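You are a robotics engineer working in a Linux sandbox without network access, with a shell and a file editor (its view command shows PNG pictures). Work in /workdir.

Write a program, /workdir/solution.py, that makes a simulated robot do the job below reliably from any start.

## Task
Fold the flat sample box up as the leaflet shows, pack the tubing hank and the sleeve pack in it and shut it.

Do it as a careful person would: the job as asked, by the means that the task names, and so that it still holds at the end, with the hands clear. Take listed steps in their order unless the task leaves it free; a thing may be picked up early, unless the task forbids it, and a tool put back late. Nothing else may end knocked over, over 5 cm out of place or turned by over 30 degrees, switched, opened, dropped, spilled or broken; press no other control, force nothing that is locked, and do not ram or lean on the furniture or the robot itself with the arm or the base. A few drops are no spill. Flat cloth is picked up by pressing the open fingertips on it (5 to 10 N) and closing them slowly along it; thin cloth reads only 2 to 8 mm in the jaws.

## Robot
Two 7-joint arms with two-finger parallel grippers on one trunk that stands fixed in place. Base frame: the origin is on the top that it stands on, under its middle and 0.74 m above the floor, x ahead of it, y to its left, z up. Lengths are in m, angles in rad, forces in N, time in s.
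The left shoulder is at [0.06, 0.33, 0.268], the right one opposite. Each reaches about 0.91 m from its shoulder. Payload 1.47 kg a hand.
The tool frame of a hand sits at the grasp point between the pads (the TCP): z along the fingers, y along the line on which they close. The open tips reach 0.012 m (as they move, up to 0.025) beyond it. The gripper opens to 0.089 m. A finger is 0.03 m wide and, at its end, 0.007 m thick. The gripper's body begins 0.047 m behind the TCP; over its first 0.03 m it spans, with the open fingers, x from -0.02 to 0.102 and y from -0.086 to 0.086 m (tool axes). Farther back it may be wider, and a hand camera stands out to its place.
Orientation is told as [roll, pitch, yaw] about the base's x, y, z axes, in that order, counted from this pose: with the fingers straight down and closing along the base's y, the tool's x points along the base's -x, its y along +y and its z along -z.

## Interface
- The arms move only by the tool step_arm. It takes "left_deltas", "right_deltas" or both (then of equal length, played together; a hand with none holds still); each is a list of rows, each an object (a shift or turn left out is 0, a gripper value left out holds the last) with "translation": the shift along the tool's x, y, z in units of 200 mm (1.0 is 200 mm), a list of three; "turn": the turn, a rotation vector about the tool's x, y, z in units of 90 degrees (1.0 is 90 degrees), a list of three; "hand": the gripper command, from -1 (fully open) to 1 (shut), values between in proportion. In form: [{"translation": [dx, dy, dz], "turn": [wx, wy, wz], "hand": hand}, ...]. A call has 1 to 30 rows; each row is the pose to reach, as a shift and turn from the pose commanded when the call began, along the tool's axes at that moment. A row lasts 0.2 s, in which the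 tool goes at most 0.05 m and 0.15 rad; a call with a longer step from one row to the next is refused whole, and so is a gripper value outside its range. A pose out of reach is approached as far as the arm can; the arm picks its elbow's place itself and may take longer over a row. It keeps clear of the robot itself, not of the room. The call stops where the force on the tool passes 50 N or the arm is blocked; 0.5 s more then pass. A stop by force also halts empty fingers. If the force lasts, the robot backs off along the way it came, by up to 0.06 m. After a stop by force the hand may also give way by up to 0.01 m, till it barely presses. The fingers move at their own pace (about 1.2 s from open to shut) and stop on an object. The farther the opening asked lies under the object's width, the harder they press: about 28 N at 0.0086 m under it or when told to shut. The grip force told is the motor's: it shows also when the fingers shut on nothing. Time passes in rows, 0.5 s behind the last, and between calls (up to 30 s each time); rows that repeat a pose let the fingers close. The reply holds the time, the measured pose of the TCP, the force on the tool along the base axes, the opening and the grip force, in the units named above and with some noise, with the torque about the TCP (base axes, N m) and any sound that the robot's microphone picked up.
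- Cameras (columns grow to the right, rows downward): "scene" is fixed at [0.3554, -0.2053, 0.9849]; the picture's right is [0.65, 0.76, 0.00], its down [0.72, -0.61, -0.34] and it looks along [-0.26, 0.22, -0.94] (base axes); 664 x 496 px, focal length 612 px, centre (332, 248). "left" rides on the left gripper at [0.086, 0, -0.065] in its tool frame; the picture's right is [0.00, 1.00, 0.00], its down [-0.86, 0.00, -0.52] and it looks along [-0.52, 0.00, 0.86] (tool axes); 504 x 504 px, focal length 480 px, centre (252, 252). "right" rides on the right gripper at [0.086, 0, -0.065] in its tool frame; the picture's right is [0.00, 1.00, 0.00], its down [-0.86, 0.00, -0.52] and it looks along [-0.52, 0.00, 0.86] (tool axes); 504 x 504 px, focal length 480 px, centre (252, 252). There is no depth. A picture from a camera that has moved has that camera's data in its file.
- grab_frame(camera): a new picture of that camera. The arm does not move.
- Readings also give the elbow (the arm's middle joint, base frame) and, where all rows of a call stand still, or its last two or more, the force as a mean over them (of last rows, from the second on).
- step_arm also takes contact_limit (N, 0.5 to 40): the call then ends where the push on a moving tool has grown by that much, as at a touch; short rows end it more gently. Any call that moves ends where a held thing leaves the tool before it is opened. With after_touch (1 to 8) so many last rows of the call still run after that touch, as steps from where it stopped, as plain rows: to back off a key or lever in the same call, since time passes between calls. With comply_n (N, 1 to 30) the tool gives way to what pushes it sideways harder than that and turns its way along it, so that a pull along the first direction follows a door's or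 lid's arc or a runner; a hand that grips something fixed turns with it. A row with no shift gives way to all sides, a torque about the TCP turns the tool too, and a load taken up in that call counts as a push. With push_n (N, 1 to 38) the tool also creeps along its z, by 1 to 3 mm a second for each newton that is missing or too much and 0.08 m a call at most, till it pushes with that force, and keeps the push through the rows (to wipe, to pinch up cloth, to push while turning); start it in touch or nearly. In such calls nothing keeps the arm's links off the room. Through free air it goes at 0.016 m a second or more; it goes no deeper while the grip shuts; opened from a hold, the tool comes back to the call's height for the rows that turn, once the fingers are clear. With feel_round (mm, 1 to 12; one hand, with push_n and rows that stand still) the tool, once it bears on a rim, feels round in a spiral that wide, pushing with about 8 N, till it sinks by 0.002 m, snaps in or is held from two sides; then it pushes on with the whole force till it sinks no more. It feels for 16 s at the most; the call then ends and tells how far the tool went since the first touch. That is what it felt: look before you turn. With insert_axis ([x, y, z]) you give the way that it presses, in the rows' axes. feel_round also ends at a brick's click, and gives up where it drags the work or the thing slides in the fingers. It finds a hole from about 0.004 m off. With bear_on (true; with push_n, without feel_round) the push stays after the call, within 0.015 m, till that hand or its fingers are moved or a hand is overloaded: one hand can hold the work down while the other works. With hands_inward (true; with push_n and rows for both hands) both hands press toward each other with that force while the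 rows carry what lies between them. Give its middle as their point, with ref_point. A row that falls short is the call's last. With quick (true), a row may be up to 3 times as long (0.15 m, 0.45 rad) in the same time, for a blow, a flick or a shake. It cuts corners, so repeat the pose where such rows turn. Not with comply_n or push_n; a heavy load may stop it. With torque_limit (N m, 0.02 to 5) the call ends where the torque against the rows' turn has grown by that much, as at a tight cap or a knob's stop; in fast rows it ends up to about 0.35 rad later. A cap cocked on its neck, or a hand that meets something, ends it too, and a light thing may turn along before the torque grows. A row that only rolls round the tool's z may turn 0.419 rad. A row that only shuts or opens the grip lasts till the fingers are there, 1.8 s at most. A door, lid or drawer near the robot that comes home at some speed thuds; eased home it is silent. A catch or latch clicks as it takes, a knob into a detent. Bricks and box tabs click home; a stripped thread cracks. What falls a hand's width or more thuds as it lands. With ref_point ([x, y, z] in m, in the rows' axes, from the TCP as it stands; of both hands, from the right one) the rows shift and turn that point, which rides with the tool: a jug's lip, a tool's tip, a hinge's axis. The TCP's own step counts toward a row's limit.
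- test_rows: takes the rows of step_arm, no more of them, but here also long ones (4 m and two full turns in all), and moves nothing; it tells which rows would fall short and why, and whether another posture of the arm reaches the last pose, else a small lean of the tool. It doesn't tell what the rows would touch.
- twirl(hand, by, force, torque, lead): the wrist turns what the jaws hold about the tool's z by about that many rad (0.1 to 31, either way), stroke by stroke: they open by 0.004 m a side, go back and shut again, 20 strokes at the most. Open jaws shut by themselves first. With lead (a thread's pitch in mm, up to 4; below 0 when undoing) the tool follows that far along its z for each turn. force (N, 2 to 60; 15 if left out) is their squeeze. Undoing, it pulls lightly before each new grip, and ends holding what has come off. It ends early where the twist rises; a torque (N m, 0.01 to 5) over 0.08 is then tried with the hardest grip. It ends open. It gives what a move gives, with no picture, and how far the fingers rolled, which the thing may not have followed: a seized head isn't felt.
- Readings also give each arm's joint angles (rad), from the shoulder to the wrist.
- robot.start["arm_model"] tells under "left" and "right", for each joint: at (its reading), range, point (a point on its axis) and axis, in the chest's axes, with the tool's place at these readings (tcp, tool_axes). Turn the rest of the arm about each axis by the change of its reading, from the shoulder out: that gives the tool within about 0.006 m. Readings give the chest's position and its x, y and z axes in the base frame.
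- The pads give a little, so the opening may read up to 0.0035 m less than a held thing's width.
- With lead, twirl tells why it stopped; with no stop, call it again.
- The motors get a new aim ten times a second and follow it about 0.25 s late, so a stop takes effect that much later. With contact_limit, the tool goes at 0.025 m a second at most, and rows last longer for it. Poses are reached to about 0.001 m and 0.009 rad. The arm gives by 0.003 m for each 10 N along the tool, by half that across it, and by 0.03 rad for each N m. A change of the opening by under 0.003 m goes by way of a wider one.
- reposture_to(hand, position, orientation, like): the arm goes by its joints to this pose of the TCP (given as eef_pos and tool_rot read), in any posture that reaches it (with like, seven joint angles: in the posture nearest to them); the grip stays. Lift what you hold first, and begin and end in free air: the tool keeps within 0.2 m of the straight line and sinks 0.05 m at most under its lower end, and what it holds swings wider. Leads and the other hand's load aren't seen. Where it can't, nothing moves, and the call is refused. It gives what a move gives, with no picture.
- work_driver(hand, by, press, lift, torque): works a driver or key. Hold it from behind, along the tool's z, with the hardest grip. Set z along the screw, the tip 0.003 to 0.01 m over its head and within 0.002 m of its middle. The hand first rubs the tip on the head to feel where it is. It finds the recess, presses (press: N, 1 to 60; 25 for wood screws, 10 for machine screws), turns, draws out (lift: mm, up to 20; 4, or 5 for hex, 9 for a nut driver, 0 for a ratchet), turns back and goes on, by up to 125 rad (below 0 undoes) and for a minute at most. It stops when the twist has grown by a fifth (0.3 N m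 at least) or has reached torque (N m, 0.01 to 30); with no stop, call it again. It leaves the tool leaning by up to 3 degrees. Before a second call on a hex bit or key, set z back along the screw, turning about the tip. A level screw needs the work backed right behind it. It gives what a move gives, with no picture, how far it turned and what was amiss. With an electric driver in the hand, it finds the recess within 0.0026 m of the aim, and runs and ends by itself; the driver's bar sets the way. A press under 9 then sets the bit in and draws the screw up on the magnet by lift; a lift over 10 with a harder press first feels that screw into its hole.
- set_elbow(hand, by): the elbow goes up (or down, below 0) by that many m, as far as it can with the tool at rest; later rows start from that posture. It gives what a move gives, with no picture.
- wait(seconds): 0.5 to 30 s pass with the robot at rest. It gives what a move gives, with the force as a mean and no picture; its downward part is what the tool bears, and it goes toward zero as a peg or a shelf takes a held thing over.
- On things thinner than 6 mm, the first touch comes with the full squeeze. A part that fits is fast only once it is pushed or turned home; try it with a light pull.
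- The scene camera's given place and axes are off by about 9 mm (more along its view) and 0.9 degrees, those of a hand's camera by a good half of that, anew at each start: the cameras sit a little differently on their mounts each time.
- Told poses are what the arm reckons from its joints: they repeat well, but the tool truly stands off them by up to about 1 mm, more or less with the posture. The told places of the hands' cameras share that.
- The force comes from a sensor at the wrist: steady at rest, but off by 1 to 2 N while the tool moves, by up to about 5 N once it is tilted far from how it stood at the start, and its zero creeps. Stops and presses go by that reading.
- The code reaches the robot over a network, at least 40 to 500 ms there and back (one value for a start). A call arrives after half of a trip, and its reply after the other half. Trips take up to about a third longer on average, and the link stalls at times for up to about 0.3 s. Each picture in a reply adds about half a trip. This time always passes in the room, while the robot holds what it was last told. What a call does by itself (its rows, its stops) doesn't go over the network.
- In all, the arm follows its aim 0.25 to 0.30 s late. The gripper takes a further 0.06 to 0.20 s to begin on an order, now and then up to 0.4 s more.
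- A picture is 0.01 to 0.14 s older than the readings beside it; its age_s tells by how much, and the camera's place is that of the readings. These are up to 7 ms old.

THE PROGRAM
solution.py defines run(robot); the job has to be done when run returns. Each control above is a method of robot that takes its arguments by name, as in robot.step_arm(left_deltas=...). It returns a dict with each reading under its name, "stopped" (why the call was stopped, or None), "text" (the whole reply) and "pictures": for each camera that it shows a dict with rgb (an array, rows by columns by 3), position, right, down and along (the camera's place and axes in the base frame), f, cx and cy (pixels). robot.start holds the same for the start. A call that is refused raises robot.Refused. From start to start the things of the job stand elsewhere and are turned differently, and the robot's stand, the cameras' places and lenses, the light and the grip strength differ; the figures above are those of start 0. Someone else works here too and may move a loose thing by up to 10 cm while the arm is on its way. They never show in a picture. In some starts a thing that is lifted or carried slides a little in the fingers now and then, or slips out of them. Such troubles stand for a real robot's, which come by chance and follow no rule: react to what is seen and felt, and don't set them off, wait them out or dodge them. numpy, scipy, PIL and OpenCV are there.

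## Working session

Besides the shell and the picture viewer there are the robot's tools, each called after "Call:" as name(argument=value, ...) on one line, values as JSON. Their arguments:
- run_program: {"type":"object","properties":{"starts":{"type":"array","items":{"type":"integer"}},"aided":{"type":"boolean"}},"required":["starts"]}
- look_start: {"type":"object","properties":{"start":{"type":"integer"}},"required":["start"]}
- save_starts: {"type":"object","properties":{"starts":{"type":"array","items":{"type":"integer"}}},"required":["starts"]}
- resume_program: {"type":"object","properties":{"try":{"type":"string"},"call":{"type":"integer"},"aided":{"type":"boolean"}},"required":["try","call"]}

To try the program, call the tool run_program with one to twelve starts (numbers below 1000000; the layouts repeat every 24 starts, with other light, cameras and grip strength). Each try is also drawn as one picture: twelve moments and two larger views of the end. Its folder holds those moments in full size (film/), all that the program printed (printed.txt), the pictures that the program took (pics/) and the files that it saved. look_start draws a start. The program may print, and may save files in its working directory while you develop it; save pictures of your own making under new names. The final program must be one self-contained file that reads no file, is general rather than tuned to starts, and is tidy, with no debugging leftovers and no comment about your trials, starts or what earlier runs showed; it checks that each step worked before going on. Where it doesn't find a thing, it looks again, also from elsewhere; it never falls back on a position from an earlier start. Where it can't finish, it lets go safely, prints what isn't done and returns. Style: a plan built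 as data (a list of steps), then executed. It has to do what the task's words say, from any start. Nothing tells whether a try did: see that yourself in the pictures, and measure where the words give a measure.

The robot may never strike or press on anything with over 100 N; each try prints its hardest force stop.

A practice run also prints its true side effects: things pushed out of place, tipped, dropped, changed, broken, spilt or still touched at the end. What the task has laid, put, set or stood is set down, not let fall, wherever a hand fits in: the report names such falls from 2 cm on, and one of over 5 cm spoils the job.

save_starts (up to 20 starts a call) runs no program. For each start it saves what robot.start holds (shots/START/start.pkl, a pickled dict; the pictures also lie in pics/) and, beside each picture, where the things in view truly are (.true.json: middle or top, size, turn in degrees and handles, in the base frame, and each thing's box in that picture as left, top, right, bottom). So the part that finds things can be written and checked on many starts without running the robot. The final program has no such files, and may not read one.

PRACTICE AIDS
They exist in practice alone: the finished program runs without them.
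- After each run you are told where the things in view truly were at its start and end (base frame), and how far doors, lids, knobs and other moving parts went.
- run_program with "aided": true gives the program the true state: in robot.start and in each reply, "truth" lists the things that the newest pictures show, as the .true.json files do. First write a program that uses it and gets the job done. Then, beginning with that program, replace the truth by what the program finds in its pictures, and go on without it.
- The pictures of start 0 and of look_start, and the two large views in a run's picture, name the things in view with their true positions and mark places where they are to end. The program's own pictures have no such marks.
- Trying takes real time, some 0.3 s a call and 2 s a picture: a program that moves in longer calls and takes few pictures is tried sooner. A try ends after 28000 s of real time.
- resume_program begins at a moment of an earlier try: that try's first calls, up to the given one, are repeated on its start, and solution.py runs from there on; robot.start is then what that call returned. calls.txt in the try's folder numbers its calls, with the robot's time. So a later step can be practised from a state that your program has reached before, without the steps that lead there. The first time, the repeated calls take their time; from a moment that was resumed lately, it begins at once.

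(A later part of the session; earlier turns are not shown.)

```bash
cd /workdir; ls dev; wc -l dev/*.py
```

```text
base.py
c1.py
chk.py
core.py
dbg.py
e1.py
e2.py
e3.py
e4.py
fold.py
kin.py
last.sh
lib1.py
mk.sh
model.py
mont.py
ortho.py
s1.py
sum.sh
x1.py
x10.py
x11.py
x12.py
x13.py
x14.py
x15.py
x16.py
x2.py
x3.py
x4.py
x5.py
x6.py
x7.py
x8.py
x9.py
  118 dev/base.py
   10 dev/c1.py
   64 dev/chk.py
  210 dev/core.py
   44 dev/dbg.py
   16 dev/e1.py
   28 dev/e2.py
    9 dev/e3.py
   12 dev/e4.py
  243 dev/fold.py
   26 dev/kin.py
   46 dev/lib1.py
   52 dev/model.py
    9 dev/mont.py
   12 dev/ortho.py
    9 dev/s1.py
   51 dev/x1.py
   16 dev/x10.py
   13 dev/x11.py
   12 dev/x12.py
    8 dev/x13.py
   10 dev/x14.py
   22 dev/x15.py
   37 dev/x16.py
   22 dev/x2.py
   27 dev/x3.py
   32 dev/x4.py
   15 dev/x5.py
   15 dev/x6.py
   27 dev/x7.py
   24 dev/x8.py
   29 dev/x9.py
 1268 total
```

```bash
cd /workdir; cat dev/core.py
```

```text
import math
import re
from dataclasses import dataclass, replace

import cv2
import numpy as np
from scipy.spatial.transform import Rotation

# ---------------------------------------------------------------- geometry (mm, degrees)

DOWN = np.diag([-1.0, 1.0, -1.0])   # tool axes with the fingers straight down
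TIP = 24.5                          # the shut fingertips, beyond the TCP
WRIST = 271                         # the wrist, behind them
SHOULDER = (60, 330)
FULL_GAP = 88.7
UP = np.array([0.0, 0.0, 1.0])
HANDS = ('left', 'right')
OTHER = {'left': 'right', 'right': 'left'}
JOINT_GIVE = 1.3                    # mrad per newton metre
TOOL_GIVE = np.diag([0.1, 0.18, 0.22])   # mm per newton


def sin(a):
    return math.sin(math.radians(a))


def cos(a):
    return math.cos(math.radians(a))


def wrap(a):
    return (a + 180) % 360 - 180


def azimuth(v):
    return math.degrees(math.atan2(v[1], v[0]))


def turn(axis, a):
    return Rotation.from_euler(axis, a, degrees=True).as_matrix()


def rotvec(matrix):
    return Rotation.from_matrix(matrix).as_rotvec()


def attitude(cam, lean=0, to=0):
    """Tool axes: the camera's side faces azimuth cam, then the wrist leans toward azimuth to."""
    return turn('z', to) @ turn('y', lean) @ turn('z', cam + 180 - to) @ DOWN


@dataclass(frozen=True)
class Way:
    """A waypoint of the shut fingertips; step is the travel per row, wait the rows spent there."""
    tip: np.ndarray
    axes: np.ndarray
    step: float = 40
    gap: float = None
    wait: int = 0

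    def shifted(self, by, **changes):
        return replace(self, tip=self.tip + by, **changes)


@dataclass(frozen=True)
class Frame:
    """A place on the table."""
    x: float = 0
    y: float = 0
    yaw: float = 0

    @property
    def axes(self):
        return turn('z', self.yaw)

    def to_base(self, p):
        return np.asarray(p, float) @ self.axes.T + [self.x, self.y, 0]

    def to_local(self, p):
        return (np.asarray(p, float) - [self.x, self.y, 0]) @ self.axes

    def moved(self, x=0, y=0, yaw=0):
        return Frame(*self.to_base([x, y, 0])[:2], self.yaw + yaw)

    def way(self, tip, axes, **options):
        return Way(self.to_base(tip), self.axes @ axes, **options)


class Failed(Exception):
    """A step did not work."""


# ---------------------------------------------------------------- the arms

class Arms:
    """Plays waypoints on the robot and keeps track of what it was last told."""

    def __init__(self, robot):
        self.robot = robot
        self.reply = robot.start
        self.models = robot.start.get('arm_model') or MODELS
        self.aim = {hand: self.measured(hand) for hand in HANDS}
        self.zero = {hand: np.zeros(3) for hand in HANDS}
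        self.sounds = ''

    def measured(self, hand):
        axes = Rotation.from_euler('xyz', self.reply[hand + '_tool_rot']).as_matrix() @ DOWN
        return Way(1000 * np.array(self.reply[hand + '_eef_pos']) + TIP * axes[:, 2], axes)

    def force(self, hand):
        return np.array(self.reply.get(hand + '_mean force', self.reply[hand + '_force'])) - self.zero[hand]

    def tare(self, hand):
        self.zero[hand] = self.zero[hand] + self.force(hand)

    def gap(self, hand):
        return 1000 * self.reply[hand + '_finger_gap']

    @staticmethod
    def between(start, ways):
        """One waypoint per row."""
        out = []
        for way in ways:
            spin = rotvec(start.axes.T @ way.axes)
            count = max(1, math.ceil(np.linalg.norm(way.tip - start.tip) / way.step),
                        math.ceil(np.linalg.norm(spin) / 0.14))
            for k in range(1, count + 1):
                axes = start.axes @ Rotation.from_rotvec(spin * k / count).as_matrix()
                out.append(Way(start.tip + (way.tip - start.tip) * k / count, axes, gap=way.gap))
            out += [out[-1]] * way.wait
            start = way
        return out

    @staticmethod
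    def rows(start, ways):
        out = []
        for way in ways:
            shift = way.tip - TIP * way.axes[:, 2] - start.tip + TIP * start.axes[:, 2]
            out.append({'translation': (start.axes.T @ shift / 200).tolist(),
                        'turn': (rotvec(start.axes.T @ way.axes) / (math.pi / 2)).tolist()})
            if way.gap is not None:
                out[-1]['hand'] = float(np.clip(1 - 2 * way.gap / FULL_GAP, -1, 1))
        return out

    def go(self, paths, holding=False, **options):
        """Plays {hand: waypoints}. Returns False where a contact_limit ended the move."""
        paths = {hand: self.between(self.aim[hand], ways) for hand, ways in paths.items()}
        count = max(map(len, paths.values()))
        paths = {hand: ways + ways[-1:] * (count - len(ways)) for hand, ways in paths.items()}
        self.sounds = ''
        done = 0
        while done < count:
            part = {hand: ways[done:done + 30] for hand, ways in paths.items()}
            self.reply = self.robot.step_arm(
                **{hand + '_deltas': self.rows(self.aim[hand], ways) for hand, ways in part.items()}, **options)
            self.sounds += self.reply['text']
            self.aim.update({hand: ways[-1] for hand, ways in part.items()})
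            DBG(self, paths)  # DEV
            stopped = self.reply['stopped'] or ('out of reach' in self.reply['text'] and 'out of reach')
            if stopped:
                meant, self.aim = self.aim, {hand: self.measured(hand) for hand in HANDS}
                if 'left the tool' in stopped and not holding:
                    # A finger that slides off the card counts as losing a hold: take the move up again.
                    row = int(re.search(r'row (\d+)', stopped).group(1))
                    for hand in set(HANDS) - set(paths):
                        self.go({hand: [replace(meant[hand], gap=None, step=4, wait=1)]})
                    return self.go({hand: ways[done + row - 1:] for hand, ways in paths.items()}, **options)
                if 'contact_limit' in options and self.reply['stopped']:
                    return False
                raise Failed('a move fell short: ' + stopped)
            done += 30
        return True

    def swing(self, hand, way):
        """Goes there by the joints, through free air, and ends with the elbow up and the wrist unflipped."""
        side = 1 if hand == 'right' else -1
        reach = way.tip - WRIST * way.axes[:, 2] - [SHOULDER[0], -side * SHOULDER[1], 0]
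        facing, camera = azimuth(reach), azimuth(way.axes[:, 0])
        like = [side * facing / 3, -15, side * facing * 2 / 3, 150, 0, 40, side * wrap(facing - camera)]
        self.reply = self.robot.reposture_to(
            hand=hand, position=((way.tip - TIP * way.axes[:, 2]) / 1000).tolist(), like=np.radians(like).tolist(),
            orientation=Rotation.from_matrix(way.axes @ DOWN.T).as_euler('xyz').tolist())
        self.aim[hand] = self.measured(hand)
        DBG(self, [hand], q=True)  # DEV

    def give(self, hand):
        """The matrix by which the fingertips yield to a force, in the arm's present posture."""
        model, tool = self.models[hand], self.aim[hand].axes
        tip = self.measured(hand).tip / 1000 - self.reply['chest position']
        axes, shift, levers = np.eye(3), np.zeros(3), []
        for point, axis, by in zip(model['point'], model['axis'], np.subtract(self.reply[hand + '_joint angles'], model['at'])):
            levers.append(np.cross(axes @ axis, tip - axes @ point - shift))
            bend = Rotation.from_rotvec(np.multiply(axis, by)).as_matrix()
            axes, shift = axes @ bend, shift + axes @ (point - bend @ point)
        return JOINT_GIVE * np.transpose(levers) @ levers + tool @ TOOL_GIVE @ tool.T

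    def press(self, wanted):
        """Shifts the hands, which are in touch or nearly, till each feels its force: {hand: force}."""
        for _ in range(8):
            paths = {}
            for hand, force in wanted.items():
                under = max(0, -0.5 - self.measured(hand).tip[2])   # beyond its edge, the table is only imagined
                miss = self.force(hand) + 3 * under * UP - force
                if np.linalg.norm(miss) > 1.8 + 0.08 * np.linalg.norm(force):
                    by = self.give(hand) @ miss
                    paths[hand] = [self.aim[hand].shifted(by * min(0.9, 12 / np.linalg.norm(by)), step=3, gap=None, wait=2)]
            if not paths:
                return
            self.go(paths)
        raise Failed('the fingers found nothing firm to bear on')
```

```bash
cd /workdir; cat dev/model.py; cat dev/fold.py
```

```text
# ---------------------------------------------------------------- the box

def mirrored(half):
    return half + [(-x, y) for x, y in reversed(half)]


def blank_panels():
    """name: (parent, a point of the crease, the way the panel runs from it, outline), all as the blank lies flat.

    The box's x runs along the front wall, its y from the front wall to the lid, from the middle of the floor."""
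    panels = {
        'floor': (None, None, None, mirrored([(81.5, -64), (81.5, 64)])),
        'front wall': ('floor', (0, -64), (0, -1), mirrored([(83, -64), (83, -103.2)])),
        'wall top': ('front wall', (0, -103.2), (0, -1), mirrored([(83, -103.2), (83, -110.1)])),
        'inner wall': ('wall top', (0, -110.1), (0, -1), mirrored([(79, -110.1), (76, -146.5)])),
        'back wall': ('floor', (0, 64), (0, 1), mirrored([(81.5, 64), (81.5, 103)])),
        'lid': ('back wall', (0, 103), (0, 1), mirrored([(77, 103), (77, 221)])),
        'flap': ('lid', (0, 221), (0, 1), mirrored([(70, 221), (70, 239), (60, 251.5)])),
    }
    for s, side in ((1, 'right'), (-1, 'left')):
        def flip(points):
            return [(s * x, y) for x, y in points]
        panels[side + ' side'] = ('floor', (s * 81.5, 0), (s, 0),
                                  flip([(81.5, -60.7), (120.5, -60.7), (120.5, 60.7), (81.5, 60.7)]))
        panels[side + ' front ear'] = (side + ' side', (0, -60.7), (0, -1),
                                       flip([(84, -60.7), (119.5, -60.7), (119.5, -90), (108.5, -110), (84, -110)]))
        panels[side + ' back ear'] = (side + ' side', (0, 60.7), (0, 1),
                                      flip([(84, 60.7), (119.5, 60.7), (119.5, 86), (108.5, 105.5), (84, 105.5)]))
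        panels[side + ' wing'] = ('lid', (s * 77, 0), (s, 0),
                                  flip([(77, 109), (90, 114), (101, 126), (107, 143), (107, 202), (77, 213)]))
    return panels


PANELS = blank_panels()


def panel_pose(name, angles):
    """The turn and shift that take a panel from the flat blank to its place, given the creases' angles."""
    parent, point, runs, _ = PANELS[name]
    if parent is None:
        return np.eye(3), np.zeros(3)
    axes, shift = panel_pose(parent, angles)
    pivot = np.array([*point, 1.5])
    fold = Rotation.from_rotvec(np.cross([*runs, 0], [0, 0, 1]) * math.radians(angles.get(name, 0))).as_matrix()
    return axes @ fold, shift + axes @ (pivot - fold @ pivot)


def on_panel(name, angles, points):
    axes, shift = panel_pose(name, angles)
    return np.asarray(points, float) @ axes.T + shift


def heading(az):
    return np.array([cos(az), sin(az), 0.0])


def finger_reach(axes, direction):
    """How far the shut fingers stand out from their middle in that direction."""
    x, y, _ = np.abs(direction @ axes)
    return max(15.5 * x + 6.5 * y, 8 * x + 12.5 * y)


def finger_drop(axes):
    """How far the lowest corner of the shut fingertips lies under their middle."""
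    return 15.5 * abs(axes[2, 0]) + 6.5 * abs(axes[2, 1])


HAND_AT = {1: 'left', -1: 'right'}   # the hand that works at the box's +x and -x side
HOLD = 33                            # the force that holds the blank down
SIDES_PLACE = Frame(225, 0, 90)
LID_PLACE = Frame(225, -60, 0)


class Job:
    def __init__(self, robot):
        self.robot = robot
        self.arms = Arms(robot)
        self.box = None
        D.job = self  # DEV

    def go(self, hand, *ways, **options):
        return self.arms.go({hand: list(ways)}, **options)

    def at(self, tip, axes, **options):
        return self.box.way(tip, axes, **options)

    def above(self, hand, z, **options):
        aim = self.arms.aim[hand]
        return Way(np.array([*aim.tip[:2], z]), aim.axes, **options)

    def travel(self, hand, way, z=150):
        """Rises, swings over to a place and stays above it."""
        self.go(hand, self.above(hand, max(z, self.arms.aim[hand].tip[2]), gap=way.gap))
        self.arms.swing(hand, replace(way, tip=np.array([*way.tip[:2], max(z, way.tip[2])])))

    def hold_down(self, hand, xy, axes, az=0, brace=8, newtons=HOLD, over=75):
        low = 3 + finger_drop(axes)
        self.go(hand, self.at([*xy, over], axes, gap=0), self.at([*xy, low + 4], axes, wait=2))
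        self.arms.tare(hand)
        self.go(hand, self.at([*xy, low - 3], axes, step=2, wait=1))
        self.arms.press({hand: newtons * UP - brace * self.box.axes @ heading(az)})

    def ease(self, hand):
        """Halves the force with which a finger presses."""
        aim = self.arms.aim[hand]
        self.go(hand, aim.shifted((self.arms.measured(hand).tip - aim.tip) / 2, step=3))

    def let_go(self, hand, z=75):
        """Takes the strain off a finger that presses, without dragging the card, and lifts it."""
        now = self.arms.measured(hand)
        self.go(hand, Way(now.tip + UP, self.arms.aim[hand].axes, step=4), Way(np.array([*now.tip[:2], z]), self.arms.aim[hand].axes))

    def beside(self, az, hinge, along, axes):
        """Waypoints for fingers that face the panel whose crease lies at distance hinge toward azimuth az.

        They are given by the distance of the fingers from the crease and their height over the table."""
        out = heading(az)
        offset = out * (hinge + finger_reach(axes, out)) + heading(az + 90) * along + UP * finger_drop(axes)
        return lambda u, z, **options: self.at(offset + out * u + UP * z, axes, **options)

    def lift_edge(self, hand, az, hinge, length, along, axes, push=16, clear=7):
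        """Bears on the cut edge of a flat panel and takes it up by friction, till its crease is broken."""
        at, outward = self.beside(az, hinge, along, axes), self.box.axes @ heading(az)
        self.go(hand, at(length + clear, 70, gap=0), at(length + clear, 8), at(length + clear, 2.5, step=3, wait=2))
        self.arms.tare(hand)
        self.go(hand, at(length + 7, 2.5, step=8), at(length + 7, -1, step=1), at(length + 2, -1, step=4), at(length - 2, -1, step=2, wait=2))
        self.arms.press({hand: push * outward + 3 * UP, OTHER[hand]: (7 + 1.6 * push) * UP - push / 2 * outward})
        start = self.arms.aim[hand]
        self.go(hand, *[start.shifted(length * ((cos(a) - 1) * outward + sin(a) * UP), step=4) for a in range(3, 52, 3)])
        if np.linalg.norm(self.arms.force(hand)) < 1.8:
            raise Failed('the finger slid off the edge')

    @staticmethod
    def off_edge(at, length):
        return at(length * cos(50) + 4, length * sin(50) + 3, step=5), at(length + 7, length * sin(50) + 3, step=15)

    def push_over(self, hand, az, hinge, length, along, axes, angle):
        """Gets behind a panel that stands up a little and pushes it over to that angle."""
        at, arm = self.beside(az, hinge, along, axes), 0.8 * length
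        ways = [*self.off_edge(at, length), at(length + 7, 5, step=20), at(length - 2, 5, step=10)]
        for a in range(25, 91, 13):
            ways.append(at(length * cos(a) + 1.5 * sin(a) - 4 + a / 30, np.clip(length * sin(a) - 9, 5, arm), step=8))
        for a in np.arange(angle, 95, -9)[::-1]:
            ways.append(at(arm * cos(a) + 1.5 * sin(a) - 1.5, 1.5 + arm * sin(a) - 1.5 * cos(a), step=6 if a < 140 else 1))
        self.go(hand, *ways[:-1], replace(ways[-1], wait=4))
        if np.linalg.norm(self.arms.force(hand)) < 2:
            raise Failed('the finger slid off the panel')
        self.go(hand, at(5, arm + 3, step=15), at(length - 5, arm + 3, step=15), at(length, 70))

    def fold_ear(self, hand, side, end, axes, angle, start=-62):
        def at(a, z=5.5, step=15):
            normal = np.array([side * cos(a), end * sin(a), 0])
            return self.at(np.array([side * 81.5, end * 60.7, z]) + 28 * np.array([-side * sin(a), end * cos(a), 0])
                           + normal * (1.5 + finger_reach(axes, normal)), axes, step=step, gap=0)

        self.go(hand, at(start, 65, 40), *map(at, range(start, angle, 15)), replace(at(angle, step=5), wait=3),
                *map(at, (150, 120, 90, 70)), at(70, 65, 30))

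    def slide_box(self, hand, goal, lift=0):
        """Takes the gripped box to a new place."""
        start, aim = self.box, self.arms.aim[hand]
        tip, axes = start.to_local(aim.tip), start.axes.T @ aim.axes
        count = int(abs(goal.yaw - start.yaw) / 7) + 1
        places = np.linspace([start.x, start.y, start.yaw], [goal.x, goal.y, goal.yaw], count + 1)[1:]
        self.box = goal
        self.go(hand, *[Frame(*p).way(tip + lift * UP, axes, step=15) for p in places], goal.way(tip, axes, step=10))

    def crease_ear(self):
        anvil, lifter = attitude(-90, 35, 180), attitude(-90, 35, 0)
        self.arms.go({'right': [self.at([80, -35, 75], anvil, gap=0)], 'left': [self.at([120, -135, 75], lifter, gap=0)]})
        self.hold_down('right', (102, -35), anvil, -90, 4, 20, over=30)
        self.lift_edge('left', -90, 60.7, 49.3, 92, lifter, 8)
        self.go('left', *self.off_edge(self.beside(-90, 60.7, 92, lifter), 49.3), self.at([130, -140, 70], lifter))
        self.let_go('right', 20)
        self.go('right', self.at([-60, -60, 80], attitude(-90, 20, 180)))

    def slide_by_ear(self, goal):
        axes = attitude(0, 42, -90)

        def grip(u, back=0, **options):
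            return self.at([101, -60.7 - u * cos(48) - back, 1.5 + u * sin(48)], axes, **options)

        self.go('left', grip(80, 25, gap=30), grip(26, 38), grip(26, step=8, wait=1))
        self.go('left', grip(26, gap=0))
        goal = goal.moved(y=-11)
        self.slide_box('left', goal)
        self.go('left', grip(26, gap=30))
        self.go('left', grip(26, 30, step=12), grip(90, 20))

    def raise_side(self, side):
        hand, az = HAND_AT[side], 90 - 90 * side
        self.travel(OTHER[hand], self.at([-side * 26, 20, 0], attitude(90 + 115 * side, 30, 90 + 115 * side), gap=0), 110)
        self.travel(hand, self.at([side * 145, 20, 0], attitude(az - side * 15), gap=0), 110)
        self.hold_down(OTHER[hand], (-side * 26, 20), attitude(90 + 115 * side, 30, 90 + 115 * side), az)
        self.lift_edge(hand, az, 81.5, 39, side * 20, attitude(az - side * 15))
        self.ease(OTHER[hand])
        self.push_over(hand, az, 81.5, 39, side * 20, attitude(az - side * 15), 164)

    def fold_ears(self, side):
        hand, axes = HAND_AT[side], attitude(90 - 90 * side)
        self.fold_ear(hand, side, 1, axes, 180)
        self.fold_ear(hand, side, -1, axes, 180)
        see(self, hand)  # DEV
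        self.go(hand, *[self.at([side * x, 0, z], axes, **options) for x, z, options in (
            (120, 65, {}), (120, 33, {}), (108, 33, {'step': 10}), (96.5, 33, {'step': 3, 'wait': 3}))])
        self.go(hand, self.at([side * 106, 0, 33], axes, step=3), self.at([side * 115, 0, 70], axes))

    def raise_front_wall(self):
        axes = attitude(-75)
        self.lift_edge('right', -90, 103.2, 43.3, 0, axes)
        self.push_over('right', -90, 103.2, 43.3, 0, axes, 115)
        self.lift_edge('right', -90, 64, 40.7, 0, axes, clear=32)
        at = self.beside(-90, 64, 0, axes)
        self.go('right', at(2, 30, step=3, wait=2), at(50, 30, step=12), at(60, 60))

    def fold_wing(self, side):
        hand, az = HAND_AT[-side], 90 - 90 * side
        self.hold_down(OTHER[hand], (-side * 26, 172), attitude(az + 180, 28, az + 180), az)
        self.lift_edge(hand, az, 77, 30, side * 172, attitude(az + side * 15))
        self.ease(OTHER[hand])
        self.push_over(hand, az, 77, 30, side * 172, attitude(az + side * 15), 166)

    def fold_flap(self):
        self.hold_down('right', (25, 130), attitude(0, 28, -90), 90)
        self.lift_edge('left', 90, 221, 30.5, -25, attitude(75))
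        self.ease('right')
        self.push_over('left', 90, 221, 30.5, -25, attitude(75), 172)

    def straddle(self, y, z, lean, gap=33, **options):
        middle = np.array([-10, y + gap / 2 * cos(lean), z + gap / 2 * sin(lean)])
        return self.at(middle, attitude(0, lean, -90), gap=gap, **options)

    def roll_in(self):
        """Takes the front wall between the open jaws, stands it up and pinches the inner wall down."""
        at = self.straddle
        self.go('right', at(-150, 45, 55), at(-135, 25, 55), at(-110, 23, 55, step=10), at(-67, 25, 55, step=4, wait=2))
        self.go('right', at(-66.5, 23, 42, step=2), at(-66, 19, 33, step=2, wait=2))
        self.go('right', at(-65.5, 14, 15, 25, step=2, wait=2))
        self.go('right', at(-66, 17, 0, 25, step=2), at(-68, 17, 0, 25, step=2), at(-68, 11, 0, 25, step=2, wait=1))
        self.go('right', at(-68, 11, 0, 32, wait=3), at(-68, 1.5, 0, 32, step=1.5, wait=2))
        see(self, 'right')  # DEV
        for gap, y in ((22, -57), (14, -60), (7, -60.5), (0, -60.5)):
            self.go('right', self.at([-10, y, 3.5], attitude(0), gap=gap, step=1.5, wait=4))
        self.box = self.box.moved(y=self.box.to_local(self.arms.measured('right').tip)[1] + 61)
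        self.go('right', self.at([-10, -61, 3.5], attitude(0), gap=36))
        self.go('right', self.at([-10, -61, 60], attitude(0), step=12))

    def press_tabs(self):
        axes = attitude(0)
        self.go('right', self.at([-10, -58, 60], axes, gap=0, wait=3), self.at([-10, -58, 47], axes, step=4, wait=2))
        self.arms.tare('right')
        self.go('right', self.at([-10, -58, 35], axes, step=1, wait=2))
        self.go('right', self.at([-10, -58, 70], axes, step=10))

    def slide_by_wall(self, *goals):
        def grip(z, **options):
            return self.at([-10, -60.5, z], attitude(0), **options)

        self.go('right', grip(70, gap=26), grip(14, step=10))
        self.go('right', grip(14, gap=0))
        for goal in goals:
            self.slide_box('right', goal)
        self.go('right', grip(14, gap=26))
        self.go('right', grip(80, step=15))

    def on_flap(self, back, up=9, pull=0, **options):
        """Jaws round the flap, with the back wall at that angle."""
        return self.at(on_panel('lid', {'back wall': back}, [25, 220.5 + pull, up]), attitude(0, back, -90), **options)

    def behind_lid(self, back, lid, lean=20, below=25, x=40, **options):
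        """Shut fingers against the lid's outside, that far from its front edge."""
        axes, angles = attitude(90, lean, 90), {'back wall': back, 'lid': lid}
        if back + lid + lean < 90:
            edge = on_panel('lid', angles, [x, 222, 0])
            corner = edge + min(below, (edge[2] - 3 - 31 * sin(lean)) / cos(lean)) * axes[:, 2]
        else:
            corner = on_panel('lid', angles, [x, 222 - below, 0])
        return self.at(corner + 15.5 * axes[:, 0], axes, **options)

    def raise_back_wall(self):
        self.hold_down('right', (20, -8), attitude(-90, 20, -90), 90, 0, 22)
        self.go('left', self.on_flap(0, 60, gap=26), self.on_flap(0, step=15))
        self.go('left', self.on_flap(0, gap=0))
        self.go('left', *[self.on_flap(a, pull=min(2.5, a / 4), step=10) for a in range(2, 43, 4)])
        see(self, 'right')  # DEV
        self.go('left', *[self.on_flap(a, step=15) for a in range(40, 15, -4)])
        self.go('left', self.on_flap(16, gap=26))
        start = self.behind_lid(7, 0, gap=0).shifted(self.box.axes @ [0, 8, 0])
        self.go('left', self.on_flap(16, 55, step=15), start.shifted(85 * UP))
        see(self, 'right')  # DEV
        self.go('left', start, *[self.behind_lid(a, 0, step=12) for a in range(10, 91, 5)], self.behind_lid(90, 6, wait=3))
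        see(self, 'right')  # DEV
        self.go('left', *[self.behind_lid(a, 0, step=20) for a in range(80, 24, -10)])
```

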